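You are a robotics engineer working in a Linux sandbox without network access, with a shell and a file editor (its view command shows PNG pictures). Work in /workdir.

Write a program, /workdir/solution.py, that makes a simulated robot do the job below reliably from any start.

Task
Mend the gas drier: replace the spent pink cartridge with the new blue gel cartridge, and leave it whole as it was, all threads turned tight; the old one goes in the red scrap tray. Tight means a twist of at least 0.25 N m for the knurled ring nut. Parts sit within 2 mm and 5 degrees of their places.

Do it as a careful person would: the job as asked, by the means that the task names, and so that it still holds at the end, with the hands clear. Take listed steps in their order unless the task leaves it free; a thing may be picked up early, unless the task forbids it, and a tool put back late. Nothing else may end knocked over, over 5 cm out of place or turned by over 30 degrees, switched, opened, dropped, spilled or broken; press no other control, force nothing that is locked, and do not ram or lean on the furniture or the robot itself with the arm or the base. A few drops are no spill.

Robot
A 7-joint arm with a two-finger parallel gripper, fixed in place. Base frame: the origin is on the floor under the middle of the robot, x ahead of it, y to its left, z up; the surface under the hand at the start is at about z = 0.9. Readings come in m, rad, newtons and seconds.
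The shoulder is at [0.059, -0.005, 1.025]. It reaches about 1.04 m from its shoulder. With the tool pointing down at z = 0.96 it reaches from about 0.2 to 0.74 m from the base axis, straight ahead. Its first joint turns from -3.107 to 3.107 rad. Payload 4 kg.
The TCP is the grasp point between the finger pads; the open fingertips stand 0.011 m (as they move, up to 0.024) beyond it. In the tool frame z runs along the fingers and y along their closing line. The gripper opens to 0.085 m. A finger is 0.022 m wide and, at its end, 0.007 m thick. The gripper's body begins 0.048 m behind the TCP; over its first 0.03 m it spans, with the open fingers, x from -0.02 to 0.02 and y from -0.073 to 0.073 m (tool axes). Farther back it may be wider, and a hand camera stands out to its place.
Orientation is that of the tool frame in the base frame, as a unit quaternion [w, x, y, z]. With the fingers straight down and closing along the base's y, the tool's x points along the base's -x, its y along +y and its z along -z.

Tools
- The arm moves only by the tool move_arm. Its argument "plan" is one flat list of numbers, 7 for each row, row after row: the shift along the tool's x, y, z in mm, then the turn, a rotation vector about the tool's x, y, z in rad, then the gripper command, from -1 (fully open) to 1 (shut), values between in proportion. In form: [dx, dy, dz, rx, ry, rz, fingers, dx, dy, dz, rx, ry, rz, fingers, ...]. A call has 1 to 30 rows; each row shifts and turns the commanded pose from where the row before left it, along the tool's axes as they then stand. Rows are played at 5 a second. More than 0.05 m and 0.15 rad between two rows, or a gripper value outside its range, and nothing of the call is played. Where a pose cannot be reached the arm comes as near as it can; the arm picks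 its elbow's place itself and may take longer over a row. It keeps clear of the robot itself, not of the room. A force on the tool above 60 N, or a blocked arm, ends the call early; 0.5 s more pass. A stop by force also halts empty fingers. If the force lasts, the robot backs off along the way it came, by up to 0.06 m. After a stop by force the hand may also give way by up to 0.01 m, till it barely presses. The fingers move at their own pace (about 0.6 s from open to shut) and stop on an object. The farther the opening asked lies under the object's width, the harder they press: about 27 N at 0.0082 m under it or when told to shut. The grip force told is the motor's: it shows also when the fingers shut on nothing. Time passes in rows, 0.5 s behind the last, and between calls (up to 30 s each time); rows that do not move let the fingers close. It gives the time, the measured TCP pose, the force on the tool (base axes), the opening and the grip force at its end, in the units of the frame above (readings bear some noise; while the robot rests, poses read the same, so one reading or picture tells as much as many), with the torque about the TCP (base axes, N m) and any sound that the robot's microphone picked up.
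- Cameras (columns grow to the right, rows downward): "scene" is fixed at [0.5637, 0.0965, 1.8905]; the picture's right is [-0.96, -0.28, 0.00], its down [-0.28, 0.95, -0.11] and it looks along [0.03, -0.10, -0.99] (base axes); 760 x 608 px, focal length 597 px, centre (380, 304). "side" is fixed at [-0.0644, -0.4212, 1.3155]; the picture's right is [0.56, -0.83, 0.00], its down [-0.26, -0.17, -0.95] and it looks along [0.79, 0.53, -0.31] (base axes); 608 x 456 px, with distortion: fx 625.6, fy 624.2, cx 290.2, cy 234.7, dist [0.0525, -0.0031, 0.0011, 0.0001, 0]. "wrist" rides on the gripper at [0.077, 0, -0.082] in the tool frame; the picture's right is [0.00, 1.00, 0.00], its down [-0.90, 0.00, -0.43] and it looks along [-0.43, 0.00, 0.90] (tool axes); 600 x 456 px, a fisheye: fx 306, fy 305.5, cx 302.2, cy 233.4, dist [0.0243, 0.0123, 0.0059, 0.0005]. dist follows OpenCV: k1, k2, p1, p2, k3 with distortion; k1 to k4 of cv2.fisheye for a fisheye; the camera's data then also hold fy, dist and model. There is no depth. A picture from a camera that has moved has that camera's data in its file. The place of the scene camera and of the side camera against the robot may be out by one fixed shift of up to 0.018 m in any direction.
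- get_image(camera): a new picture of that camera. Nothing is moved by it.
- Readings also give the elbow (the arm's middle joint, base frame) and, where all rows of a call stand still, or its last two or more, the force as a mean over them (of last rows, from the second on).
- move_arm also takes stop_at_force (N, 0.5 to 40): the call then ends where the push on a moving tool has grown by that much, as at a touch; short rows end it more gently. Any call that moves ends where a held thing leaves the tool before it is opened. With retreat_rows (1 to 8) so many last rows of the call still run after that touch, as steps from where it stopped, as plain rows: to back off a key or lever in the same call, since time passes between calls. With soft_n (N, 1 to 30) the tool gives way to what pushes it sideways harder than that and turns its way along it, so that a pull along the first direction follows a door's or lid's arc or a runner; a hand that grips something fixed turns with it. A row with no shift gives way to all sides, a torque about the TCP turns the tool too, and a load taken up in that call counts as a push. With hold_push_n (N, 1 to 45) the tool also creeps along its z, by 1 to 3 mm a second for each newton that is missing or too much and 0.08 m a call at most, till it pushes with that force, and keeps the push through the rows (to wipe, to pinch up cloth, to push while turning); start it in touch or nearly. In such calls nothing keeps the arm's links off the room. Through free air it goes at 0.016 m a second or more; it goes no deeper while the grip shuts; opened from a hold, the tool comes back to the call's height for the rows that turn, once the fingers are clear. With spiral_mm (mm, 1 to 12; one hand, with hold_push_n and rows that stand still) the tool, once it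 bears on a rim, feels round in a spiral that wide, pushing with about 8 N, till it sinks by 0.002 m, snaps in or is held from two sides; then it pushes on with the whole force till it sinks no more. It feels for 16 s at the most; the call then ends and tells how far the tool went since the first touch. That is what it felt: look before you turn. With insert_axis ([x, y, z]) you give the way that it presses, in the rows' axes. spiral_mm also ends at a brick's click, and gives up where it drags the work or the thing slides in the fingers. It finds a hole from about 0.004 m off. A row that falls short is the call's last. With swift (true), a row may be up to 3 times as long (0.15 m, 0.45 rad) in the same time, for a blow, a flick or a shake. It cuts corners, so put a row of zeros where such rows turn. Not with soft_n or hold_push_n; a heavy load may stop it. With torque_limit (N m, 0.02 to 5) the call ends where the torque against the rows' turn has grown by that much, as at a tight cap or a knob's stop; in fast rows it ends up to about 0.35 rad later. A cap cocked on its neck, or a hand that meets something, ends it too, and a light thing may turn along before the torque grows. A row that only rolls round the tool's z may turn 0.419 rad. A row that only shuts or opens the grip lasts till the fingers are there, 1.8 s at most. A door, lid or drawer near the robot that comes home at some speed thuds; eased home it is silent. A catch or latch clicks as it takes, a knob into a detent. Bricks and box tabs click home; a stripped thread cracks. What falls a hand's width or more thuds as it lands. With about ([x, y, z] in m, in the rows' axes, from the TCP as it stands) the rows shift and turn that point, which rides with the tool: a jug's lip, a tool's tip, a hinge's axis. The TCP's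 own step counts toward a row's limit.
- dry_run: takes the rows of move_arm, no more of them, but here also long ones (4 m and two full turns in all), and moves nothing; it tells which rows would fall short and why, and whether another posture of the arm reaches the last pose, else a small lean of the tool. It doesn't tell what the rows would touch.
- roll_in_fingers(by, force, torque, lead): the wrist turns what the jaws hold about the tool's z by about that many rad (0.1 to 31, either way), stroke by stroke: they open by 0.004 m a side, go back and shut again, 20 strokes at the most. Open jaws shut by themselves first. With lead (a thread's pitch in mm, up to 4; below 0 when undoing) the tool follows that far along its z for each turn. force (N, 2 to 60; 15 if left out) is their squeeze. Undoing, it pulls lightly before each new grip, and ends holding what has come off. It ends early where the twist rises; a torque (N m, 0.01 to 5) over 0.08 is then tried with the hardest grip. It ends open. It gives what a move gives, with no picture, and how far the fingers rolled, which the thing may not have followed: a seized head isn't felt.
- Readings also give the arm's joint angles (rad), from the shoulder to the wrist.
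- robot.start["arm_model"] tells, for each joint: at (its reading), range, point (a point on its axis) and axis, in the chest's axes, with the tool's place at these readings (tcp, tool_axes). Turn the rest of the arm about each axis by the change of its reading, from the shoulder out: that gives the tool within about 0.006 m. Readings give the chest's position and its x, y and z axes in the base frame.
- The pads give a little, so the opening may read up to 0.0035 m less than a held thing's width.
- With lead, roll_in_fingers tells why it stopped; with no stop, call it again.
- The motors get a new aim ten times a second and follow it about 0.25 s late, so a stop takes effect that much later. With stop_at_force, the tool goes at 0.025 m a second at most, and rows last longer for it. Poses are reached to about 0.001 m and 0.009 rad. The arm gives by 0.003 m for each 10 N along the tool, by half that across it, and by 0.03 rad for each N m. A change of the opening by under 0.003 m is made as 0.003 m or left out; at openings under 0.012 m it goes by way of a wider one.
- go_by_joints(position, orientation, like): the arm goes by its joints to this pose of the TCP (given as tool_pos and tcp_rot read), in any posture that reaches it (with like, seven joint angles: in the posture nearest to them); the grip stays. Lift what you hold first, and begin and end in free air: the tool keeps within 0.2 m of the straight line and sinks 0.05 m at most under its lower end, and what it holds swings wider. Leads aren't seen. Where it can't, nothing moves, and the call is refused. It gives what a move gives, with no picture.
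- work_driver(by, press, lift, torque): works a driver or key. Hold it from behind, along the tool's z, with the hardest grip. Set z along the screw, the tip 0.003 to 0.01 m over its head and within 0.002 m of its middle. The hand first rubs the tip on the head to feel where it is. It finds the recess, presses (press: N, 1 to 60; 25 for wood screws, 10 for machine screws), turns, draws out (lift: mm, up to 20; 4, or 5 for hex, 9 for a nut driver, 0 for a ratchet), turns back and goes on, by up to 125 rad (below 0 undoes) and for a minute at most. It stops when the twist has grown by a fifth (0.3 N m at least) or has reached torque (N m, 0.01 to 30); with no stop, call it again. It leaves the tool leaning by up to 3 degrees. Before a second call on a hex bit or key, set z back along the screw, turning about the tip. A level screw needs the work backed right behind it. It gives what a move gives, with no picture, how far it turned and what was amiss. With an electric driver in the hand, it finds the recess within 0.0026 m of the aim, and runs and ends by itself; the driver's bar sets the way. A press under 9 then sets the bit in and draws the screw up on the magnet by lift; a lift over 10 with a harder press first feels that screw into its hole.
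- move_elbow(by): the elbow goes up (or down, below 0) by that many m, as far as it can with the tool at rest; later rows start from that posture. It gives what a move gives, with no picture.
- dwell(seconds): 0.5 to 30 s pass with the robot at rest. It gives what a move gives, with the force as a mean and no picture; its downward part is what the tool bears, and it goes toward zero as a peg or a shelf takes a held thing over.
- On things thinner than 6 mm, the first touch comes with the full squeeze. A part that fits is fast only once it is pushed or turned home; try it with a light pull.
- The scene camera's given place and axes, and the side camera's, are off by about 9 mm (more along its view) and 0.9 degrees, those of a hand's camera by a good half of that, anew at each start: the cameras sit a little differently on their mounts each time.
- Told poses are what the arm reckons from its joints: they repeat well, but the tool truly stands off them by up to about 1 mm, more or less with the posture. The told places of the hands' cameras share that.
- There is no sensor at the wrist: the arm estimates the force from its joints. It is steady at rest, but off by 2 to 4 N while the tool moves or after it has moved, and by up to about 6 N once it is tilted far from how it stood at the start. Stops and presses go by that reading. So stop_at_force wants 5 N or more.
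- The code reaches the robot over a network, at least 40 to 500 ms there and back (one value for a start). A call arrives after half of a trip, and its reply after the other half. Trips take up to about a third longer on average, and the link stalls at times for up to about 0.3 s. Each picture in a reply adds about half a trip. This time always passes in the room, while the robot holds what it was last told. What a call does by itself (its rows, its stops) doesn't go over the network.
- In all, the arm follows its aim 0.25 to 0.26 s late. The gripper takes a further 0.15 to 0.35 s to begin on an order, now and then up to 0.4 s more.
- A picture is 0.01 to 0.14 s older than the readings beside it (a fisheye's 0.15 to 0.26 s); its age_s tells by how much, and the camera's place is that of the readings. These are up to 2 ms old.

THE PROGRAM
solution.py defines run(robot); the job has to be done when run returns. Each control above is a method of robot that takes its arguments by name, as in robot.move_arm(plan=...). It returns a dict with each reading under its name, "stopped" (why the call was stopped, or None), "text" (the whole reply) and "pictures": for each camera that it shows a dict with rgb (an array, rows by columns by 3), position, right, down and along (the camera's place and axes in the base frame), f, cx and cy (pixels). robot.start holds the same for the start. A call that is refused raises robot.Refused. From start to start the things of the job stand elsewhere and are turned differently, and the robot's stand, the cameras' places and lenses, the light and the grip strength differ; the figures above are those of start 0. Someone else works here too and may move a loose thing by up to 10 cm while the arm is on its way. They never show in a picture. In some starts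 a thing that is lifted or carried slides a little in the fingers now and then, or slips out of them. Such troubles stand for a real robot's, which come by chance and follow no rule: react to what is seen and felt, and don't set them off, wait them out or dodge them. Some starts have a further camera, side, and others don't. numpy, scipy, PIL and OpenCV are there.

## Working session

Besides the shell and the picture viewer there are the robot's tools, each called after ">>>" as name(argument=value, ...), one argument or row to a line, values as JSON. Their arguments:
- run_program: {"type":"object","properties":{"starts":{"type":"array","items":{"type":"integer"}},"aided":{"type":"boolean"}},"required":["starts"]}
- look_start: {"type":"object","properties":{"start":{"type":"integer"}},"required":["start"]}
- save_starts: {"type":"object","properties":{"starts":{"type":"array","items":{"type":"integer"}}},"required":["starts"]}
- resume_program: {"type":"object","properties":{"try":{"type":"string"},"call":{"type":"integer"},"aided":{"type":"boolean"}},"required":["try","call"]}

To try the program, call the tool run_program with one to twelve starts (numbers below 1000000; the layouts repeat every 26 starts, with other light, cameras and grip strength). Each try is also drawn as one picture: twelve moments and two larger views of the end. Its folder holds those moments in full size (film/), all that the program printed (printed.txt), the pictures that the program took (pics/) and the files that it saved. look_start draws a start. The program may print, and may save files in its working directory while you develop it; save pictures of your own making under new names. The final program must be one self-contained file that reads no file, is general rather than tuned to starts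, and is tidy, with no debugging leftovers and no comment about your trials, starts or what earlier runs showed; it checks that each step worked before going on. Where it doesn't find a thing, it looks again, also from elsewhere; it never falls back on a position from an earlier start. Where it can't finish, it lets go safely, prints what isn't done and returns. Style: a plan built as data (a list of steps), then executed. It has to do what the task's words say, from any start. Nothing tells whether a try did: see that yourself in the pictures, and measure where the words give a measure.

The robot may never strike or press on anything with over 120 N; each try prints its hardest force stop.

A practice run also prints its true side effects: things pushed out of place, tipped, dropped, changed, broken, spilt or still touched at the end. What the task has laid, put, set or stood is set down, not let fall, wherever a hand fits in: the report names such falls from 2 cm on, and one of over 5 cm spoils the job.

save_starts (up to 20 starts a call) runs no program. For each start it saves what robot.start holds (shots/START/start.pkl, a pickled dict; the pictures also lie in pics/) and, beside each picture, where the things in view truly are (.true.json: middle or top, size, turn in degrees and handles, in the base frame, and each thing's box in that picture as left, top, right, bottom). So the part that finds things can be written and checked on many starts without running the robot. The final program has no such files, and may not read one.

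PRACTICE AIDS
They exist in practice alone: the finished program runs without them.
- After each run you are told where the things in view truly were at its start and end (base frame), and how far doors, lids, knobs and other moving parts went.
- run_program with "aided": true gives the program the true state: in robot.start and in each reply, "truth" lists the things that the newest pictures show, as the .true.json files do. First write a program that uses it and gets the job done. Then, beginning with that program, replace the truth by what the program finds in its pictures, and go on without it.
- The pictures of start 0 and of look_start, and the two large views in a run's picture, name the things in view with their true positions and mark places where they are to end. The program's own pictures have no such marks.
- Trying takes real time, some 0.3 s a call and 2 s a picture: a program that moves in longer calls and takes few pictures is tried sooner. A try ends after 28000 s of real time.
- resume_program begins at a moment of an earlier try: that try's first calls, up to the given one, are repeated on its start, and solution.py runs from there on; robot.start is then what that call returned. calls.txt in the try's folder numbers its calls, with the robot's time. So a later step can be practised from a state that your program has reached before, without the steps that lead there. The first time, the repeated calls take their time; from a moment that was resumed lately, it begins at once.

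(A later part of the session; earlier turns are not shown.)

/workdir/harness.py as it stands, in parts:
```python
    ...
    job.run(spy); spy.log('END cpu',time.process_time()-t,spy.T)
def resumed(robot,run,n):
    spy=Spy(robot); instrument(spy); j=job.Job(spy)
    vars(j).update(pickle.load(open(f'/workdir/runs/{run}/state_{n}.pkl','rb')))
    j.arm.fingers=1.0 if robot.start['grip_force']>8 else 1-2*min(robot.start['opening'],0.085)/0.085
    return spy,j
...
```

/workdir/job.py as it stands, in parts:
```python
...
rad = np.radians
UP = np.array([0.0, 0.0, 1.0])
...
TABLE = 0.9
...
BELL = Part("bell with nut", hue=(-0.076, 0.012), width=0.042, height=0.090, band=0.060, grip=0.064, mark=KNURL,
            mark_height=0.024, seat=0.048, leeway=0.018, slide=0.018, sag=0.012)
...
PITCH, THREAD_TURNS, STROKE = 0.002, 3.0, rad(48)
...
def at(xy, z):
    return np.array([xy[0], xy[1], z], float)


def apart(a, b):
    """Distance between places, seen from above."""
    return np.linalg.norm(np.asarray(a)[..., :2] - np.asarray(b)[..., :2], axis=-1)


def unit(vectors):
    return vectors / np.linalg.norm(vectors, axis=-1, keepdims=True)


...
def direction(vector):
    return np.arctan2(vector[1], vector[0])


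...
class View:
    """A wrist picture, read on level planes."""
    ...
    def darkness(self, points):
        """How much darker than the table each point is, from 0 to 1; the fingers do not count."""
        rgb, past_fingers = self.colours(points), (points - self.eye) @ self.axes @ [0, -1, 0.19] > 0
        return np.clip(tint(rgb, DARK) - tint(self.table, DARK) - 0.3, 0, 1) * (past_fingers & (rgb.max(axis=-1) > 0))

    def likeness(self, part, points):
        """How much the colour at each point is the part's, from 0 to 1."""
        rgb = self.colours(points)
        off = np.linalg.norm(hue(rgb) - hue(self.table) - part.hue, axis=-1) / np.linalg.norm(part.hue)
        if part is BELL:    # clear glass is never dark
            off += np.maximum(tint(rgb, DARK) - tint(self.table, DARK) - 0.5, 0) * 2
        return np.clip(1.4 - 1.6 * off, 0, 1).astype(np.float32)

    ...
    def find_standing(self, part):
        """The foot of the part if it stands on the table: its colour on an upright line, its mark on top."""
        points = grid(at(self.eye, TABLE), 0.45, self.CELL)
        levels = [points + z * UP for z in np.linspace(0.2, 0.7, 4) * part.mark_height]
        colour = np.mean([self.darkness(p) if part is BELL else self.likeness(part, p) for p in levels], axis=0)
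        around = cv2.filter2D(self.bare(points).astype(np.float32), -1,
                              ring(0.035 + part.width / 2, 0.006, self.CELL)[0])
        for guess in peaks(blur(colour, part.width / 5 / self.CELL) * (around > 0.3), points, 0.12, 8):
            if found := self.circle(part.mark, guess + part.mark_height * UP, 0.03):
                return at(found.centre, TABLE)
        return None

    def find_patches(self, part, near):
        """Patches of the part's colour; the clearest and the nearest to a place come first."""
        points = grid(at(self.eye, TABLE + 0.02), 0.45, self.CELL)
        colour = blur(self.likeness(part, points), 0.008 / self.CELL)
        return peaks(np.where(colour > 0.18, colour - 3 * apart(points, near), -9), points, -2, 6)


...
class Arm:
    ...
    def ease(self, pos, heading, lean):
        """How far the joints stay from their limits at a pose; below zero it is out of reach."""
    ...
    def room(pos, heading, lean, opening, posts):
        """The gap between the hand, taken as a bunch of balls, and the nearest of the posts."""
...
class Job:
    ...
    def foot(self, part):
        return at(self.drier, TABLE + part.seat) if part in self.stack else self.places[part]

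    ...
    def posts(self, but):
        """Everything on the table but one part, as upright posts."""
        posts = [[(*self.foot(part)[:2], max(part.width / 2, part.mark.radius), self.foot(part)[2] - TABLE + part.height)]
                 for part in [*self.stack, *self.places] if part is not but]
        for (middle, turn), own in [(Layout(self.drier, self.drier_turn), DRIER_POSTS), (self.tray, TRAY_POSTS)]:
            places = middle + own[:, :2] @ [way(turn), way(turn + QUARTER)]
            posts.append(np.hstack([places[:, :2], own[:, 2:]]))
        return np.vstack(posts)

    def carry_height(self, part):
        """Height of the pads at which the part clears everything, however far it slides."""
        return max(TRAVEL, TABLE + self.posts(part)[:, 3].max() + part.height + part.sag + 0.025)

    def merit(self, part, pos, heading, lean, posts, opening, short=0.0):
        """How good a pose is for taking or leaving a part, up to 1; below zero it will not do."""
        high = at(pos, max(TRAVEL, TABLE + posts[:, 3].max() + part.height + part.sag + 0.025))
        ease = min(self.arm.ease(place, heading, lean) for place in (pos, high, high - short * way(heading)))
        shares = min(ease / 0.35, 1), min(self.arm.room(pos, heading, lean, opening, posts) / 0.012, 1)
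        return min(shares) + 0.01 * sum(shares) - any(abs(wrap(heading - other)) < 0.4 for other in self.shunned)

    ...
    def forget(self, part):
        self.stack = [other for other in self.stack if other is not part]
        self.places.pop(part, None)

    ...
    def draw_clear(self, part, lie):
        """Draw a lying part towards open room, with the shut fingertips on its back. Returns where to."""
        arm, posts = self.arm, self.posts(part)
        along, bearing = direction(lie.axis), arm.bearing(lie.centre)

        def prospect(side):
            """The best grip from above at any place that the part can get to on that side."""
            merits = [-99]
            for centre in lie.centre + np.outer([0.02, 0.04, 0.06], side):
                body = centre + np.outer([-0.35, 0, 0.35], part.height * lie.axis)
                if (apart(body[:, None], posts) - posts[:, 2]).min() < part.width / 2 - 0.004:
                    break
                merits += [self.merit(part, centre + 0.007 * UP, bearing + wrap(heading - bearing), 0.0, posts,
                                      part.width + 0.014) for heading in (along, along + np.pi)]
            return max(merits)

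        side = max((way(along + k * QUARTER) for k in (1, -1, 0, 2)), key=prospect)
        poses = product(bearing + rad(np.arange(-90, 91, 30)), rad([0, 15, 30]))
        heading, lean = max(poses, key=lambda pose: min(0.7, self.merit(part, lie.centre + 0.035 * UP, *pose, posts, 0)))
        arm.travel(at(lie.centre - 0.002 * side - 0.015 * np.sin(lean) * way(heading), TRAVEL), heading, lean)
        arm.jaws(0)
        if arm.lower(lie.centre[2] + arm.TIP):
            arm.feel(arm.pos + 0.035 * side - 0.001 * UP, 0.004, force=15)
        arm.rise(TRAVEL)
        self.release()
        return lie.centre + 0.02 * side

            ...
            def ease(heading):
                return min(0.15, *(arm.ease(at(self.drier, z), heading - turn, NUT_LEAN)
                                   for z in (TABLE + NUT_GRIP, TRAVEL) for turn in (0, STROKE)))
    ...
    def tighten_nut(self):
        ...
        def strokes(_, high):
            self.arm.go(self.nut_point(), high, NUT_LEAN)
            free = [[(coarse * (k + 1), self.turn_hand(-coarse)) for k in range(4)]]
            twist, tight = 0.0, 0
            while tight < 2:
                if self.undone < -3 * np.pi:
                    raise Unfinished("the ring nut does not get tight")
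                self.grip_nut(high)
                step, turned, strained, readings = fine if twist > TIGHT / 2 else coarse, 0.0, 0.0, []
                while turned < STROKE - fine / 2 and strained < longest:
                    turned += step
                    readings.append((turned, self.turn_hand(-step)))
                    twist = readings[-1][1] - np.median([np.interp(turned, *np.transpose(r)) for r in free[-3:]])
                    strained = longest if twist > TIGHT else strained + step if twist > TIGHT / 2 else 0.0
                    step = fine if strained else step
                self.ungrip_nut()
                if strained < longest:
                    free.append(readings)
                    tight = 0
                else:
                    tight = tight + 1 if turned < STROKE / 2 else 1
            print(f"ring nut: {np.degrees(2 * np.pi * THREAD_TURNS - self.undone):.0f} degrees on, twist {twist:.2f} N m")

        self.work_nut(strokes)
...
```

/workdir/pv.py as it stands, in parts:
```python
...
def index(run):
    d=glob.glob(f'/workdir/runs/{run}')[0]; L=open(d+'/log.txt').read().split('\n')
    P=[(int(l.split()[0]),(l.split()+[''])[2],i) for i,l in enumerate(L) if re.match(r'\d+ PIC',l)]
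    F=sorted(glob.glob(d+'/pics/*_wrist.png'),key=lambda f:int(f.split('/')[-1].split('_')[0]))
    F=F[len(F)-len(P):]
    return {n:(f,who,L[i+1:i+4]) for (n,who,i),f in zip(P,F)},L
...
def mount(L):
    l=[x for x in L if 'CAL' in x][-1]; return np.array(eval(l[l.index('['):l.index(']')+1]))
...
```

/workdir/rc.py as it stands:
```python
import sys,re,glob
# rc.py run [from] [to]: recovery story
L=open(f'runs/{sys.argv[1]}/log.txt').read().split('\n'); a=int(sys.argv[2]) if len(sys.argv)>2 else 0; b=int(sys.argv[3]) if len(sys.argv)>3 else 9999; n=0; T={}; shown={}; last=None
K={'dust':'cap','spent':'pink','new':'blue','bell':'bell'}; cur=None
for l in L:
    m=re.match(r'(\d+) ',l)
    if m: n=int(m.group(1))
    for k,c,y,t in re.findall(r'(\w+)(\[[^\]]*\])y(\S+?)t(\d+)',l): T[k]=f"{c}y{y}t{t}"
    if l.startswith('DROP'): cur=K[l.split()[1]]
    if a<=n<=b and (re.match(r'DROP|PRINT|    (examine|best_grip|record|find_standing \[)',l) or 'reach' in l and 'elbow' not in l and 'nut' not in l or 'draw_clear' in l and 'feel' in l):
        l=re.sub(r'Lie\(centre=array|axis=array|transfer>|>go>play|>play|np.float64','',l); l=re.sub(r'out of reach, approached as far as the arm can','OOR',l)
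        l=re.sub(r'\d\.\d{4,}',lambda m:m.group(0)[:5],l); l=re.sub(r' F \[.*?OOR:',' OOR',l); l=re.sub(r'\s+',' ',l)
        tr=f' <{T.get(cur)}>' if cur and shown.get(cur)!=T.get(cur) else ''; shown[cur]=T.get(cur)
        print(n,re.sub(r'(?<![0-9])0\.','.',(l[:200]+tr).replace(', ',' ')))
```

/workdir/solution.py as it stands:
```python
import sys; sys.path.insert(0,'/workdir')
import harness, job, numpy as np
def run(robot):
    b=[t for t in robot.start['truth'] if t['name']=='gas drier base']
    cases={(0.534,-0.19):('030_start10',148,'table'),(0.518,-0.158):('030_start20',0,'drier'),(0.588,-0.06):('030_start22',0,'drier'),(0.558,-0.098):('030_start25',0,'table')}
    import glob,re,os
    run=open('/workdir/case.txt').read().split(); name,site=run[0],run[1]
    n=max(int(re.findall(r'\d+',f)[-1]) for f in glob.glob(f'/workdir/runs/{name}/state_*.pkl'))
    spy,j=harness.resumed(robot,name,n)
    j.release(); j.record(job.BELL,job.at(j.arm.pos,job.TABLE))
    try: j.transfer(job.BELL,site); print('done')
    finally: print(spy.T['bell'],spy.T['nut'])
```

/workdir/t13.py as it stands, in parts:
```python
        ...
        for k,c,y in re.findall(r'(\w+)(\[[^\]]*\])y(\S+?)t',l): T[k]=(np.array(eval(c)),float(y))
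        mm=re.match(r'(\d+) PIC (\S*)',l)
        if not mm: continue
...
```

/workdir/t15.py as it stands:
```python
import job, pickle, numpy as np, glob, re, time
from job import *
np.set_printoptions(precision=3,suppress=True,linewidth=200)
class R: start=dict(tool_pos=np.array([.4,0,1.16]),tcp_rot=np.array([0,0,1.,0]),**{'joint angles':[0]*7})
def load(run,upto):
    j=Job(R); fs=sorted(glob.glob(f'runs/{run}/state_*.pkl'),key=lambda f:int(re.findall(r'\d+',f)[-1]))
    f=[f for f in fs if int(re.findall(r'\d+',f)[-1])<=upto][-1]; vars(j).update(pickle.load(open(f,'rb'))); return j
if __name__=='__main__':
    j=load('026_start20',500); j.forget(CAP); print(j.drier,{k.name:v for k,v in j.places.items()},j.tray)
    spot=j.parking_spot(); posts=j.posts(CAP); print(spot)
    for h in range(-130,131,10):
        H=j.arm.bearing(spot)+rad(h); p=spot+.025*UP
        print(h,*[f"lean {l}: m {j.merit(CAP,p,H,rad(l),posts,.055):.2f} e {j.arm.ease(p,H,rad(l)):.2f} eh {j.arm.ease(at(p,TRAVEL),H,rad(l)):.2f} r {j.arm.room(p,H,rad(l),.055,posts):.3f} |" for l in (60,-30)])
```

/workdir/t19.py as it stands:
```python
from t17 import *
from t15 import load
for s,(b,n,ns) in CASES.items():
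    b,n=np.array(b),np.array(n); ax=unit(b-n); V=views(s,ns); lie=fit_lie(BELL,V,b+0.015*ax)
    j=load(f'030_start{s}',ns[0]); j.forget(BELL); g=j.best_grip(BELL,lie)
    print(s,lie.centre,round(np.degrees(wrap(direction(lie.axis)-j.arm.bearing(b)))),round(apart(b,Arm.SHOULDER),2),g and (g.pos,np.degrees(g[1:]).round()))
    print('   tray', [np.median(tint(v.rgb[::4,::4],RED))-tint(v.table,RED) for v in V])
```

```bash
cd /workdir && python3 - <<'EOF'
import re
L=open('runs/032_start22/log.txt').read().split('\n'); T={}
for l in L:
    for k,c,y,t in re.findall(r'(\w+)(\[[^\]]*\])y(\S+?)t(\d+)',l): T[k]=c
    if 'fit_lie' in l: print(re.sub(r'\d\.\d{4,}',lambda m:m.group(0)[:5],re.sub(r'\s+',' ',l[l.index('->'):])).replace('array','').replace('Lie',''),T.get('bell'),T.get('nut'))
    if 'best_grip' in l and 'None' not in l: print(l)
    if re.search(r'draw_clear>(lower>)?feel',l): print('     ',re.search(r'\d+ (\[.*?\] F \[.*?\])',l).group(1),'STOP' if 'stopped' in l else '')
EOF
```

```text
-> (centre=([ 0.502, -0.173, 0.921 ]), axis=([ 0.965, -0.260, -0. ])) None None
-> (centre=([ 0.501, -0.173, 0.921 ]), axis=([ 0.960, -0.278, -0. ])) None None
      [0.5013, -0.175, 0.9705] F [0.8, 0.5, 2.1] STOP
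      [0.5112, -0.1415, 0.9691] F [-0.5, 0.1, -0.9] 
-> (centre=([ 0.504, -0.164, 0.921 ]), axis=([ 0.940, -0.339, -0. ])) [0.488, -0.159, 0.926] [0.467, -0.152, 0.929]
      [0.5037, -0.1669, 0.9705] F [0.2, 0.3, 1.1] STOP
      [0.515, -0.1328, 0.9693] F [0.1, 0.7, -0.8] 
-> (centre=([ 0.503, -0.161, 0.921 ]), axis=([ 0.810, -0.585, -0. ])) [0.489, -0.151, 0.926] [0.47, -0.139, 0.929]
      [0.5025, -0.163, 0.9699] F [0.9, 1.5, 1.7] STOP
      [0.5226, -0.1344, 0.9683] F [0.6, 0.2, -1.1] 
-> (centre=([ 0.502 , -0.153, 0.921 ]), axis=([ 0.412 , -0.911, -0. ])) [0.495, -0.138, 0.926] [0.483, -0.116, 0.929]
      [0.5012, -0.1516, 0.9698] F [0.6, 0.2, 1.2] STOP
      [0.5148, -0.1834, 0.9681] F [-1.3, 1.2, -1.1] 
-> (centre=([ 0.501, -0.153 , 0.921 ]), axis=([ 0.395, -0.918, -0. ])) [0.495, -0.138, 0.926] [0.483, -0.117, 0.929]
      [0.5021, -0.1514, 0.9698] F [0.0, 1.0, 1.1] STOP
      [0.5148, -0.1835, 0.9686] F [-0.1, 1.2, -1.5] 
-> (centre=([ 0.502, -0.153, 0.921 ]), axis=([ 0.405 , -0.914, -0. ])) [0.495, -0.139, 0.926] [0.484, -0.117, 0.929]
      [0.5021, -0.1521, 0.9696] F [0.3, 1.3, 0.6] STOP
      [0.5161, -0.1834, 0.9685] F [-0.2, 0.5, -0.6] 
-> (centre=([ 0.503, -0.156, 0.921 ]), axis=([ 0.409, -0.912, 0. ])) [0.496, -0.141, 0.926] [0.484, -0.118, 0.93]
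      [0.5026, -0.1547, 0.9695] F [0.2, 1.7, 0.1] STOP
      [0.5161, -0.1864, 0.9679] F [0.2, 1.2, 0.3] 
-> (centre=([ 0.503, -0.156, 0.921 ]), axis=([ 0.410, -0.911, -0. ])) [0.497, -0.141, 0.926] [0.485, -0.118, 0.93]
      [0.5025, -0.1546, 0.9695] F [-0.2, 1.9, 0.9] STOP
      [0.5164, -0.1864, 0.9683] F [0.1, 0.5, -0.5] 
-> (centre=([ 0.503, -0.156, 0.921 ]), axis=([ 0.396, -0.918 , -0. ])) [0.497, -0.141, 0.926] [0.485, -0.118, 0.93]
      [0.5035, -0.155, 0.9695] F [0.1, 1.3, 1.5] STOP
      [0.5171, -0.1866, 0.9676] F [-1.0, 1.0, -1.0] 
-> (centre=([ 0.503, -0.157 , 0.921 ]), axis=([ 0.409, -0.912, -0. ])) [0.497, -0.142, 0.926] [0.485, -0.118, 0.93]
      [0.5037, -0.155, 0.9695] F [-0.1, 0.4, 1.8] STOP
      [0.5175, -0.1867, 0.9686] F [0.8, 2.2, 0.0] 
-> (centre=([ 0.503, -0.157 , 0.921 ]), axis=([ 0.412, -0.910, 0. ])) [0.497, -0.142, 0.926] [0.485, -0.118, 0.93]
      [0.5031, -0.1545, 0.9694] F [-0.9, 0.7, 0.9] STOP
      [0.5173, -0.1862, 0.968] F [-0.1, 1.0, 0.1] 
-> (centre=([ 0.503, -0.157, 0.921 ]), axis=([ 0.403, -0.915 , -0. ])) [0.497, -0.143, 0.926] [0.485, -0.118, 0.93]
      [0.5035, -0.156, 0.9693] F [0.0, 0.8, 1.3] STOP
      [0.5169, -0.1878, 0.9684] F [-0.1, -0.1, -0.1] 
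-> (centre=([ 0.504 , -0.158, 0.921 ]), axis=([ 0.416, -0.909, 0. ])) [0.497, -0.143, 0.925] [0.485, -0.118, 0.93]
      [0.5036, -0.1565, 0.9694] F [0.4, 1.7, 1.4] STOP
      [0.5187, -0.1882, 0.9681] F [-0.5, 1.0, -0.5] 
-> (centre=([ 0.504, -0.158, 0.921 ]), axis=([ 0.413, -0.910, 0. ])) [0.498, -0.144, 0.925] [0.485, -0.118, 0.93]
      [0.5037, -0.1565, 0.9694] F [1.0, 0.8, 1.9] STOP
      [0.5178, -0.1885, 0.9678] F [1.5, 1.1, -0.4] 
```

```bash
cd /workdir && cat > t20.py <<'EOF'
from t15 import *
j=load('030_start22',600); j.forget(BELL); j.shunned=[]; print(j.drier,np.degrees(j.drier_turn),j.places.values())
for c,a in [([.502,-.173,.921],[.965,-.26,0]),([.503,-.161,.921],[.81,-.585,0]),([.502,-.153,.921],[.41,-.91,0])]:
    c,a=np.array(c),unit(np.array(a)); h=direction(a); posts=j.posts(BELL); hi=j.carry_height(BELL)
    print([f"{l}: e{j.arm.ease(c,h,rad(l)):.2f} h{j.arm.ease(at(c,hi),h,rad(l)):.2f} r{j.arm.room(c+.004*UP,h,rad(l),.056,posts)*1e3:.0f}" for l in (-30,0,25,45,60)])
EOF
python3 t20.py; python3 - <<'EOF'
import sys; sys.path.insert(0,'/workdir')
import pv,os; os.chdir('/workdir'); I,_=pv.index('032_start22'); print(list(I)[:12], list(I)[-4:])
EOF
```

```text
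[ 0.586 -0.083  1.029] -92.60346708970815 dict_values([array([ 0.45 , -0.159,  0.9  ]), array([0.605, 0.191, 0.904])])
['-30: e0.24 h-1.33 r-2', '0: e0.79 h0.28 r-9', '25: e0.11 h0.52 r-18', '45: e0.12 h0.32 r-38', '60: e-0.10 h0.01 r-41']
['-30: e0.27 h-1.32 r-7', '0: e0.79 h0.28 r-9', '25: e0.16 h0.52 r-24', '45: e0.15 h0.35 r-34', '60: e-0.06 h0.30 r-32']
['-30: e0.45 h-0.25 r-15', '0: e0.78 h0.29 r-27', '25: e0.46 h0.62 r-37', '45: e0.42 h0.55 r-28', '60: e0.31 h0.56 r-27']
[5, 8, 10, 12, 14, 16, 18, 20, 33, 35, 37, 50] [223, 236, 238, 240]
```

```bash
cd /workdir && python3 - <<'EOF'
h=open('harness.py').read()
h=h.replace("""    j.arm.fingers=1.0 if robot.start""","""    renew(j)
    j.arm.fingers=1.0 if robot.start""")
h=h.replace("def resumed(","""def renew(j):
    P={p.name:p for p in (job.OLD,job.NEW,job.CAP,job.BELL)}
    j.stack=[P[p.name] for p in j.stack]; j.places={P[p.name]:v for p,v in j.places.items()}; j.shunned=[]
def resumed(""")
open('harness.py','w').write(h)
t=open('t15.py').read().replace("return j\n","import harness; harness.renew(j); return j\n"); open('t15.py','w').write(t)
EOF
python3 t20.py; python3 t19.py | grep -v tray
```

```text
[ 0.5864 -0.0834  1.029 ] -92.60346708970815 dict_values([array([0.6046, 0.1909, 0.904 ])])
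['-30: e0.24 h-1.33 r-2', '0: e0.79 h0.28 r1', '25: e0.11 h0.52 r-5', '45: e0.12 h0.32 r-7', '60: e-0.10 h0.01 r-8']
['-30: e0.27 h-1.32 r-7', '0: e0.79 h0.28 r-7', '25: e0.16 h0.52 r-7', '45: e0.15 h0.35 r-7', '60: e-0.06 h0.30 r-7']
['-30: e0.45 h-0.25 r-8', '0: e0.78 h0.29 r-8', '25: e0.46 h0.62 r-10', '45: e0.42 h0.55 r-9', '60: e0.31 h0.56 r-7']
10 [ 0.4027 -0.3289  0.921 ] -150 0.49 (array([ 0.3929, -0.3267,  0.925 ]), array([-193.,  -30.,   60.,    0.]))
20 [ 0.3499 -0.3192  0.9261] -96 0.43 (array([ 0.342 , -0.3253,  0.93  ]), array([-142.,  -30.,   60.,    0.]))
22 [ 0.5032 -0.1729  0.921 ] 8 0.46 None
25 [0.5618 0.059  0.921 ] 63 0.5 (array([0.5618, 0.059 , 0.9249]), array([68., 25., 25., 90.]))
```

>>> resume_program(
  try="030_start22",
  call=519,
  aided=true,
)

```text
start 22: the program ran to its end; ended at 1213 s after 108 calls; force stops 0; side effects: none; picture: runs/033_start22/film.png
truly, at the start (base frame, m): gas drier base middle [0.588, -0.056, 0.926], turned -92.0 degrees; blue gel cartridge middle [0.732, 0.077, 0.942], turned -40.0 degrees; dust cap middle [0.587, -0.076, 1.02], turned -92.0 degrees; guard bell middle [0.587, -0.076, 0.993], turned -92.0 degrees; knurled ring nut middle [0.587, -0.076, 0.948], turned -92.0 degrees; spent pink cartridge middle [0.587, -0.076, 0.978], turned -92.0 degrees; scrap top [0.601, 0.198, 0.904], turned -123.0 degrees; red scrap tray middle [0.601, 0.198, 0.917], turned -123.0 degrees
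truly, at the end (base frame, m): gas drier base middle [0.588, -0.063, 0.926], turned -93.0 degrees; blue gel cartridge middle [0.587, -0.083, 0.978], turned 55.0 degrees; dust cap middle [0.587, -0.083, 1.02], turned -85.0 degrees; guard bell middle [0.587, -0.083, 0.993], turned -61.0 degrees; knurled ring nut middle [0.587, -0.083, 0.954], turned 51.0 degrees; spent pink cartridge middle [0.605, 0.192, 0.946], turned 137.0 degrees; red scrap tray middle [0.605, 0.191, 0.917], turned -120.0 degrees; leaflet middle [0.992, -0.15, 1.033], turned -92.0 degrees
done
((0.587, -0.083, 0.993), -61.0, 0) ((0.587, -0.083, 0.954), 51.0, 0)
```

```bash
cd /workdir && python3 rc.py 033_start22 | grep -v 'record\|fit_standing' | cut -c1-150; echo "030_start25 table" > case.txt
```

```text
14  examine fit_lie bell with nut [ .499 -.172 .92 ] -> ([ .502 -.172 .921 ]) ([ .963 -.266 -. ]))
20  examine fit_lie bell with nut [ .502 -.172 .921 ] -> ([ .502 -.173 .921 ]) ([ .960 -.278 -. ]))
20  best_grip None
23 23 t=1019.4 find>seek>stand_up>draw_clear>lower>feel 30 [.504 -.174 .969] F [.4 .5 1.6] Tz .03 o .0 26.1 stopped in row 25: the force on the tool c
24 24 t=1022.3 find>seek>stand_up>draw_clear>feel 12 [.470 -.164 .969] F [2.6 1.0 2.5] Tz .08 o .0 25.6 J [.1 .4 .7 1.7 -.3 1.2 -1.2] | bell[.454 -.15
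29 29 t=1031.3 find>seek>stand_up>overlook 8 [.469 -.163 1.250] OOR row 7 (row 7: joint 6 at its end (1 is at the shoulder); short by .004 m and .0 ra
37  examine fit_lie bell with nut [ .483 -.167 .921 ] -> ([ .469 -.163 .921 ]) ([ .963 -.267 . ]))
37  best_grip [ .469 -.163 .922 ] [-16. . . 90.]
60  examine fit_lie bell with nut [ .449 -.158 .9 ] -> ([ .448 -.159 .921 ]) ([-.371 -.928 -. ]))
60  best_grip [ .445 -.168 .925 ] [-112. -30. 60. .]
```

>>> resume_program(
  try="030_start25",
  call=178,
  aided=true,
)

```text
start 25: the program ran to its end; ended at 630 s after 91 calls; force stops 0; side effects: none; picture: runs/034_start25/film.png
truly, at the start (base frame, m): gas drier base middle [0.558, -0.099, 0.926], turned -16.0 degrees; blue gel cartridge middle [0.631, -0.309, 0.942], turned 53.0 degrees; dust cap middle [0.577, -0.104, 1.02], turned -16.0 degrees; guard bell middle [0.577, -0.104, 0.993], turned -16.0 degrees; knurled ring nut middle [0.577, -0.104, 0.948], turned -16.0 degrees; spent pink cartridge middle [0.577, -0.104, 0.978], turned -16.0 degrees; scrap top [0.685, 0.206, 0.904], turned -98.0 degrees
truly, at the end (base frame, m): gas drier base middle [0.558, -0.098, 0.926], turned -16.0 degrees; blue gel cartridge middle [0.631, -0.309, 0.942], turned 53.0 degrees; dust cap middle [0.577, -0.104, 1.02], turned -16.0 degrees; guard bell middle [0.542, 0.053, 0.945], turned -89.0 degrees; knurled ring nut middle [0.542, 0.053, 0.912], turned 46.0 degrees; spent pink cartridge middle [0.577, -0.104, 0.978], turned -16.0 degrees; scrap top [0.685, 0.206, 0.904], turned -98.0 degrees; red scrap tray middle [0.685, 0.206, 0.917], turned -98.0 degrees; leaflet middle [0.929, -0.099, 1.033], turned -80.0 degrees
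done
((0.542, 0.053, 0.945), -89.0, 0) ((0.542, 0.053, 0.912), 46.0, 0)
```

```bash
cd /workdir && awk 'length>120{print FILENAME": "FNR": "length}' job.py; python3 -m pyflakes job.py 2>&1 | head; python3 - <<'EOF'
import ast,re
s=open('/workdir/job.py').read(); t=ast.parse(s)
names=set()
for n in ast.walk(t):
    if isinstance(n,(ast.FunctionDef,ast.ClassDef)): names.add(n.name)
    if isinstance(n,ast.Name) and isinstance(n.ctx,ast.Store): names.add(n.id)
    if isinstance(n,ast.Attribute) and isinstance(n.ctx,ast.Store): names.add(n.attr)
    if isinstance(n,ast.arg): names.add(n.arg)
print([n for n in names if len(re.findall(r'\b'+n+r'\b',s))<2])
EOF
grep -n -i -E "start [0-9]|trial|tried|earlier|debug|todo" job.py; sed -n '/^def fit_lie/,/^def calibrate/p' job.py; sed -n '/    def transfer/,/    # A part that has fallen/p' job.py
```

```text
job.py: 596: 122
job.py: 1055: 121
job.py: 1163: 122
python3.13: No module named pyflakes
['run']
def fit_lie(part, views, guess):
    """How the part lies near guess, by its coloured outline in several views; None if it is not there."""
    cell = 0.002
    lowest = TABLE + min(part.width, part.height) / 2
    points = np.array([grid(at(guess, lowest + z), 0.04, cell) for z in (0.001, 0.012, 0.025, 0.04)])
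    colour = np.array([blur(np.mean([view.likeness(part, level) for view in views], axis=0), 0.01 / cell)
                       for level in points])
    start = points[np.unravel_index(colour.argmax(), colour.shape)]
    points = grid(start, part.band / 2 + 0.03, cell)
    seen = np.concatenate([view.likeness(part, points).ravel() for view in views])
    eyes = np.repeat([view.eye for view in views], len(seen) // len(views), axis=0)
    rays = unit(np.tile(points.reshape(-1, 3), (len(views), 1)) - eyes)

    def lie_of(q):
        """The bell's stubby outline tells little of its tilt, so it is taken to lie level."""
        return Lie(q[:3], unit(q[3:] * [1, 1, part is not BELL]))

    def misfit(q):
        return np.append(coloured(part, lie_of(q), eyes, rays) - seen, np.linalg.norm(q[3:]) - 1)

    axes = [unit(UP + 0.05)] + [way(turn) for turn in np.arange(4) * np.pi / 4]
    bounds = [*at(start - 0.035, lowest), -2, -2, -2], [*(start + 0.035), 2, 2, 2]
    fits = [least_squares(misfit, [*start, *(sense * axis)], bounds=bounds, x_scale=[0.002] * 3 + [0.1] * 3,
                          ftol=1e-3, max_nfev=25) for axis in axes for sense in ([1, -1] if part is CAP else [1])]
    lie = lie_of(min(fits, key=lambda fit: fit.cost).x)
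    model = coloured(part, lie, eyes, rays)
    if not model @ seen > 0.6 * (model @ model) > 10:
        return None
    if part is BELL:        # its foot is the end with the dark nut
        ends = [np.mean([view.darkness(grid(lie.centre - sense * 0.043 * lie.axis, 0.01, cell)) for view in views])
                for sense in (1, -1)]
        return Lie(lie.centre, np.sign(ends[0] - ends[1]) * lie.axis) if max(ends) > 0.4 else None
    return lie


def calibrate(sightings):
    def transfer(self, part, site):
        """Take a part from where it is and put it in its new place, until it is seen to stand there."""
        put, goal = {"table": (self.onto_table, lambda: self.parking_spots()[0]),
                     "tray": (self.into_tray, lambda: self.tray.middle),
                     "drier": (self.into_drier, lambda: at(self.drier, TABLE + part.seat))}[site]
        self.shunned, setback = [], None
        for attempt in range(TRIES):
            try:
                if setback:
                    self.let_go()
                    self.overlook(self.arm.bearing(self.foot(part)))
                if part is BELL and isinstance(setback, Stuck):
                    self.undo_nut(0.5)
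                ends = self.foot(part), goal()
                self.find(part, max(rad([25, 30, 35, 40, 15, 5]), key=lambda lean: min(
                    0.7, *(self.stance(part, foot, lean)[1] for foot in ends))))
                if self.site(part) == site and not setback:
                    return
                self.pick(part, wary=attempt == 0)
                put()
                setback = None
            except Setback as reason:
                print(f"{part.name}: {reason}")
                setback = reason
        raise Unfinished(f"the {part.name} could not be moved")

    # A part that has fallen
```

```bash
cd /workdir && cat > t21.py <<'EOF'
import pv,re,glob,numpy as np
from job import *
tot=[0,0,0,0]
for d in sorted(glob.glob('runs/02[456]_*')+glob.glob('runs/030_*')):
    run=d.split('/')[1]
    try: I,L=pv.index(run); m=pv.mount(L)
    except Exception: continue
    T={}; k=0
    for l in L:
        for key,c,y,t in re.findall(r'(\w+)(\[[^\]]*\])y(\S+?)t(\d+)',l): T[key]=(np.array(eval(c)),int(t))
        mm=re.match(r'(\d+) PIC (\S*)',l)
        if mm and 'scan' in mm.group(2) and 'bell' in T and T['bell'][1]<5 and T['bell'][0][2]<0.985 and k<3:
            b=T['bell'][0]; v=View(pv.load(I[int(mm.group(1))][0]),m)
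            if apart(b,v.eye)>0.2: continue
            k+=1; f=v.find_standing(BELL); P=[int(apart(p,b)*1e3) for p in v.find_patches(BELL,b+[.07,.05,0])]
            ok=f is not None and apart(f,b)<.01; okp=any(p<38 for p in P); tot[0]+=1; tot[1]+=ok; tot[2]+=okp; tot[3]+=ok or okp
            if not ok: print(run,mm.group(1),b,int(apart(b,v.eye)*1e3),f if f is None else int(apart(f,b)*1e3),P)
print(tot)
EOF
python3 t21.py
```

```text
024_start10 387 [ 0.454 -0.32   0.945] 145 None [28, 590]
024_start10 490 [ 0.454 -0.32   0.945] 144 None [26, 167, 181, 391, 369, 408]
024_start11 325 [ 0.472 -0.181  0.945] 125 None [31, 746]
024_start12 217 [ 0.448 -0.239  0.945] 111 None [24]
024_start13 423 [ 0.432 -0.193  0.945] 105 None [24]
024_start14 311 [ 0.575 -0.27   0.945] 171 None [31, 468]
024_start9 398 [ 0.407 -0.239  0.945] 163 None [19]
025_start12 418 [ 0.297 -0.352  0.945] 131 None [29]
025_start12 501 [ 0.297 -0.352  0.945] 131 None [30]
025_start12 559 [ 0.295 -0.353  0.945] 166 None [21]
025_start20 513 [ 0.373 -0.28   0.945] 195 None [17, 76, 80, 70, 110, 51]
025_start20 542 [ 0.373 -0.28   0.945] 164 None [27, 67, 83, 74, 45, 71]
026_start12 245 [ 0.45  -0.24   0.945] 175 None [40]
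026_start12 300 [ 0.45  -0.24   0.945] 110 None [24, 80, 334, 380, 405, 426]
026_start12 354 [ 0.45  -0.24   0.945] 94 None [27]
026_start20 381 [ 0.41  -0.311  0.945] 171 None [28, 90, 81, 129, 120, 77]
026_start20 504 [ 0.409 -0.312  0.945] 175 None [28, 74, 99, 69, 71, 109]
026_start22 475 [ 0.449 -0.16   0.945] 124 None [27]
026_start23 356 [0.484 0.03  0.945] 98 None [26]
026_start23 540 [0.484 0.03  0.945] 91 None [26]
026_start23 649 [0.484 0.03  0.945] 92 None [26]
026_start9 403 [ 0.408 -0.24   0.945] 162 None [21]
026_start9 484 [ 0.408 -0.24   0.945] 163 None [22]
030_start13 304 [ 0.431 -0.198  0.945] 139 None [30]
030_start13 467 [ 0.431 -0.198  0.945] 108 None [25]
030_start14 235 [ 0.569 -0.263  0.945] 145 None [26, 56, 204, 325, 472]
030_start14 452 [ 0.569 -0.263  0.945] 161 None [29, 467]
030_start20 366 [ 0.415 -0.312  0.945] 168 None [32]
030_start20 479 [ 0.415 -0.312  0.945] 170 None [32]
030_start22 224 [ 0.449 -0.159  0.945] 67 None [21]
030_start22 391 [ 0.449 -0.159  0.945] 117 None [25]
030_start22 477 [ 0.449 -0.159  0.945] 117 None [22, 167, 200]
[46, np.int64(14), 45, np.int64(45)]
```

```bash
cd /workdir && python3 - <<'EOF'
s=open('job.py').read()
def rep(a,b,n=1):
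    global s
    assert s.count(a)==n,(a,s.count(a)); s=s.replace(a,b)
rep('''        levels = [points + z * UP for z in np.linspace(0.2, 0.7, 4) * part.mark_height]
        colour = np.mean([self.darkness(p) if part is BELL else self.likeness(part, p) for p in levels], axis=0)
''','''        levels = np.linspace(0.2, 0.7, 4) * part.height
        colour = np.mean([self.likeness(part, points + z * UP) for z in levels], axis=0)
''')
rep('''if part is BELL and isinstance(setback, Stuck):''','''if isinstance(setback, Stuck) and BELL in self.stack:''')
rep('''        posts = [[(*self.foot(part)[:2], max(part.width / 2, part.mark.radius), self.foot(part)[2] - TABLE + part.height)]
                 for part in [*self.stack, *self.places] if part is not but]
''','''        feet = {part: self.foot(part) for part in [*self.stack, *self.places] if part is not but}
        posts = [[(x, y, max(part.width / 2, part.mark.radius), z - TABLE + part.height)]
                 for part, (x, y, z) in feet.items()]
''')
rep('''        heading, lean = max(poses, key=lambda pose: min(0.7, self.merit(part, lie.centre + 0.035 * UP, *pose, posts, 0)))
''','''        back = lie.centre + 0.035 * UP
        heading, lean = max(poses, key=lambda pose: min(0.7, self.merit(part, back, *pose, posts, 0)))
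''')
rep('''            print(f"ring nut: {np.degrees(2 * np.pi * THREAD_TURNS - self.undone):.0f} degrees on, twist {twist:.2f} N m")
''','''            print(f"ring nut: {THREAD_TURNS - self.undone / (2 * np.pi):.2f} turns on, twist {twist:.2f} N m")
''')
open('job.py','w').write(s)
EOF
awk 'length>120{print FILENAME": "FNR": "length}' job.py; python3 t21.py | tail -1; cp job.py job_v4.py; cp job.py solution.py; python3 -c "import solution"
```

```text
[46, np.int64(21), 45, np.int64(45)]
```

>>> run_program(
  starts=[200,201,202,203,204,205],
)

```text
start 200: the program ran to its end; ended at 919 s after 529 calls; force stops 0; side effects: none; picture: runs/035_start200/film.png
truly, at the start (base frame, m): gas drier base middle [0.508, 0.042, 0.926], turned -115.0 degrees; blue gel cartridge middle [0.812, 0.012, 0.942], turned -146.0 degrees; dust cap middle [0.499, 0.024, 1.02], turned -115.0 degrees; guard bell middle [0.499, 0.024, 0.993], turned -115.0 degrees; knurled ring nut middle [0.499, 0.024, 0.948], turned -115.0 degrees; spent pink cartridge middle [0.499, 0.024, 0.978], turned -115.0 degrees; scrap top [0.582, 0.316, 0.904], turned -112.0 degrees; red scrap tray middle [0.582, 0.316, 0.917], turned -112.0 degrees
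truly, at the end (base frame, m): gas drier base middle [0.508, 0.043, 0.926], turned -119.0 degrees; blue gel cartridge middle [0.498, 0.025, 0.978], turned -177.0 degrees; dust cap middle [0.498, 0.025, 1.02], turned -145.0 degrees; guard bell middle [0.498, 0.025, 0.993], turned 121.0 degrees; knurled ring nut middle [0.498, 0.025, 0.948], turned -140.0 degrees; spent pink cartridge middle [0.58, 0.317, 0.946], turned -72.0 degrees; scrap top [0.582, 0.316, 0.904], turned -112.0 degrees; red scrap tray middle [0.582, 0.316, 0.917], turned -112.0 degrees
Done: look over the table
Done: undo the ring nut
Done: take off the bell and the nut
Done: take off the dust cap
Done: put the spent cartridge in the scrap tray
Done: put the new cartridge in the drier
Done: put the dust cap back
Done: put the bell and the nut back
ring nut: 3.07 turns on, twist 1.01 N m
Done: turn the ring nut tight
Done: take the hand away

start 201: the program ran to its end; ended at 963 s after 496 calls; force stops 0; side effects: none; picture: runs/035_start201/film.png
truly, at the start (base frame, m): gas drier base middle [0.51, 0.296, 0.926], turned 24.0 degrees; blue gel cartridge middle [0.726, 0.177, 0.942], turned 62.0 degrees; dust cap middle [0.529, 0.304, 1.02], turned 24.0 degrees; guard bell middle [0.529, 0.304, 0.993], turned 24.0 degrees; knurled ring nut middle [0.529, 0.304, 0.948], turned 24.0 degrees; spent pink cartridge middle [0.529, 0.304, 0.978], turned 24.0 degrees; scrap top [0.577, 0.563, 0.904], turned -20.0 degrees
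truly, at the end (base frame, m): gas drier base middle [0.509, 0.298, 0.926], turned 25.0 degrees; blue gel cartridge middle [0.527, 0.307, 0.978], turned 81.0 degrees; dust cap middle [0.527, 0.307, 1.02], turned 25.0 degrees; guard bell middle [0.527, 0.306, 0.993], turned -50.0 degrees; knurled ring nut middle [0.527, 0.307, 0.948], turned 73.0 degrees; spent pink cartridge middle [0.578, 0.566, 0.946], turned 58.0 degrees; scrap top [0.577, 0.563, 0.904], turned -20.0 degrees; red scrap tray middle [0.577, 0.563, 0.917], turned -20.0 degrees
Done: look over the table
Done: undo the ring nut
Done: take off the bell and the nut
Done: take off the dust cap
Done: put the spent cartridge in the scrap tray
Done: put the new cartridge in the drier
Done: put the dust cap back
Done: put the bell and the nut back
ring nut: 2.98 turns on, twist 0.61 N m
Done: turn the ring nut tight
Done: take the hand away

start 202: the program ran to its end; ended at 1032 s after 550 calls; force stops 0; side effects: none; picture: runs/035_start202/film.png
truly, at the start (base frame, m): gas drier base middle [0.518, -0.158, 0.926], turned -136.0 degrees; blue gel cartridge middle [0.659, -0.338, 0.942], turned -13.0 degrees; dust cap middle [0.504, -0.172, 1.02], turned -136.0 degrees; guard bell middle [0.503, -0.172, 0.993], turned -136.0 degrees; knurled ring nut middle [0.503, -0.172, 0.948], turned -136.0 degrees; spent pink cartridge middle [0.503, -0.172, 0.978], turned -136.0 degrees; scrap top [0.649, 0.114, 0.904], turned -97.0 degrees; red scrap tray middle [0.649, 0.114, 0.917], turned -97.0 degrees
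truly, at the end (base frame, m): gas drier base middle [0.518, -0.157, 0.926], turned -136.0 degrees; blue gel cartridge middle [0.503, -0.171, 0.978], turned -5.0 degrees; dust cap middle [0.504, -0.171, 1.02], turned -139.0 degrees; guard bell middle [0.504, -0.171, 0.993], turned -121.0 degrees; knurled ring nut middle [0.503, -0.171, 0.948], turned -4.0 degrees; spent pink cartridge middle [0.648, 0.115, 0.946], turned -104.0 degrees; scrap top [0.649, 0.114, 0.904], turned -97.0 degrees; red scrap tray middle [0.649, 0.114, 0.917], turned -97.0 degrees
Done: look over the table
Done: undo the ring nut
Done: take off the bell and the nut
Done: take off the dust cap
Done: put the spent cartridge in the scrap tray
Done: put the new cartridge in the drier
Done: put the dust cap back
Done: put the bell and the nut back
ring nut: 3.17 turns on, twist 0.68 N m
Done: turn the ring nut tight
Done: take the hand away

start 203: the program ran to its end; ended at 1018 s after 519 calls; force stops 0; side effects: none; picture: runs/035_start203/film.png
truly, at the start (base frame, m): gas drier base middle [0.639, -0.078, 0.926], turned -146.0 degrees; blue gel cartridge middle [0.721, -0.366, 0.942], turned -27.0 degrees; dust cap middle [0.623, -0.089, 1.02], turned -146.0 degrees; guard bell middle [0.623, -0.089, 0.993], turned -146.0 degrees; knurled ring nut middle [0.623, -0.089, 0.948], turned -146.0 degrees; spent pink cartridge middle [0.623, -0.089, 0.978], turned -146.0 degrees; scrap top [0.557, 0.159, 0.904], turned -58.0 degrees; red scrap tray middle [0.557, 0.159, 0.917], turned -58.0 degrees
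truly, at the end (base frame, m): gas drier base middle [0.639, -0.078, 0.926], turned -146.0 degrees; blue gel cartridge middle [0.623, -0.089, 0.978], turned -27.0 degrees; dust cap middle [0.623, -0.089, 1.02], turned -146.0 degrees; guard bell middle [0.623, -0.089, 0.993], turned 159.0 degrees; knurled ring nut middle [0.622, -0.089, 0.948], turned -103.0 degrees; spent pink cartridge middle [0.558, 0.16, 0.946], turned -139.0 degrees; scrap top [0.557, 0.159, 0.904], turned -58.0 degrees; red scrap tray middle [0.557, 0.159, 0.917], turned -58.0 degrees
Done: look over the table
Done: undo the ring nut
Done: take off the bell and the nut
Done: take off the dust cap
Done: put the spent cartridge in the scrap tray
Done: put the new cartridge in the drier
Done: put the dust cap back
Done: put the bell and the nut back
ring nut: 3.12 turns on, twist 0.59 N m
Done: turn the ring nut tight
Done: take the hand away

start 204: the program ran to its end; ended at 978 s after 532 calls; force stops 0; side effects: none; picture: runs/035_start204/film.png
truly, at the start (base frame, m): gas drier base middle [0.588, -0.056, 0.926], turned -92.0 degrees; blue gel cartridge middle [0.732, 0.077, 0.942], turned -40.0 degrees; dust cap middle [0.587, -0.076, 1.02], turned -92.0 degrees; guard bell middle [0.587, -0.076, 0.993], turned -92.0 degrees; knurled ring nut middle [0.587, -0.076, 0.948], turned -92.0 degrees; spent pink cartridge middle [0.587, -0.076, 0.978], turned -92.0 degrees; scrap top [0.601, 0.198, 0.904], turned -123.0 degrees
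truly, at the end (base frame, m): gas drier base middle [0.587, -0.056, 0.926], turned -93.0 degrees; blue gel cartridge middle [0.587, -0.075, 0.978], turned -55.0 degrees; dust cap middle [0.587, -0.076, 1.02], turned -90.0 degrees; guard bell middle [0.586, -0.075, 0.993], turned -68.0 degrees; knurled ring nut middle [0.587, -0.076, 0.948], turned 20.0 degrees; spent pink cartridge middle [0.6, 0.199, 0.946], turned -68.0 degrees; scrap top [0.601, 0.198, 0.904], turned -123.0 degrees; red scrap tray middle [0.601, 0.198, 0.917], turned -123.0 degrees; leaflet middle [0.992, -0.15, 1.033], turned -92.0 degrees
Done: look over the table
Done: undo the ring nut
Done: take off the bell and the nut
Done: take off the dust cap
Done: put the spent cartridge in the scrap tray
Done: put the new cartridge in the drier
Done: put the dust cap back
Done: put the bell and the nut back
ring nut: 3.08 turns on, twist 0.83 N m
Done: turn the ring nut tight
Done: take the hand away

start 205: the program ran to its end; ended at 938 s after 526 calls; force stops 0; side effects: none; picture: runs/035_start205/film.png
truly, at the start (base frame, m): gas drier base middle [0.63, -0.024, 0.926], turned -119.0 degrees; blue gel cartridge middle [0.585, -0.194, 0.942], turned -82.0 degrees; dust cap middle [0.621, -0.042, 1.02], turned -119.0 degrees; guard bell middle [0.621, -0.042, 0.993], turned -119.0 degrees; knurled ring nut middle [0.621, -0.042, 0.948], turned -119.0 degrees; spent pink cartridge middle [0.621, -0.042, 0.978], turned -119.0 degrees; scrap top [0.693, 0.22, 0.904], turned -108.0 degrees
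truly, at the end (base frame, m): gas drier base middle [0.63, -0.023, 0.926], turned -120.0 degrees; blue gel cartridge middle [0.621, -0.04, 0.978], turned -52.0 degrees; dust cap middle [0.621, -0.04, 1.02], turned -121.0 degrees; guard bell middle [0.621, -0.04, 0.993], turned -25.0 degrees; knurled ring nut middle [0.62, -0.04, 0.948], turned 88.0 degrees; spent pink cartridge middle [0.693, 0.22, 0.946], turned -95.0 degrees; red scrap tray middle [0.694, 0.22, 0.917], turned -108.0 degrees; leaflet middle [0.989, 0.002, 1.033], turned -72.0 degrees
Done: look over the table
Done: undo the ring nut
Done: take off the bell and the nut
Done: take off the dust cap
Done: put the spent cartridge in the scrap tray
Done: put the new cartridge in the drier
Done: put the dust cap back
Done: put the bell and the nut back
ring nut: 3.07 turns on, twist 0.78 N m
Done: turn the ring nut tight
Done: take the hand away
```

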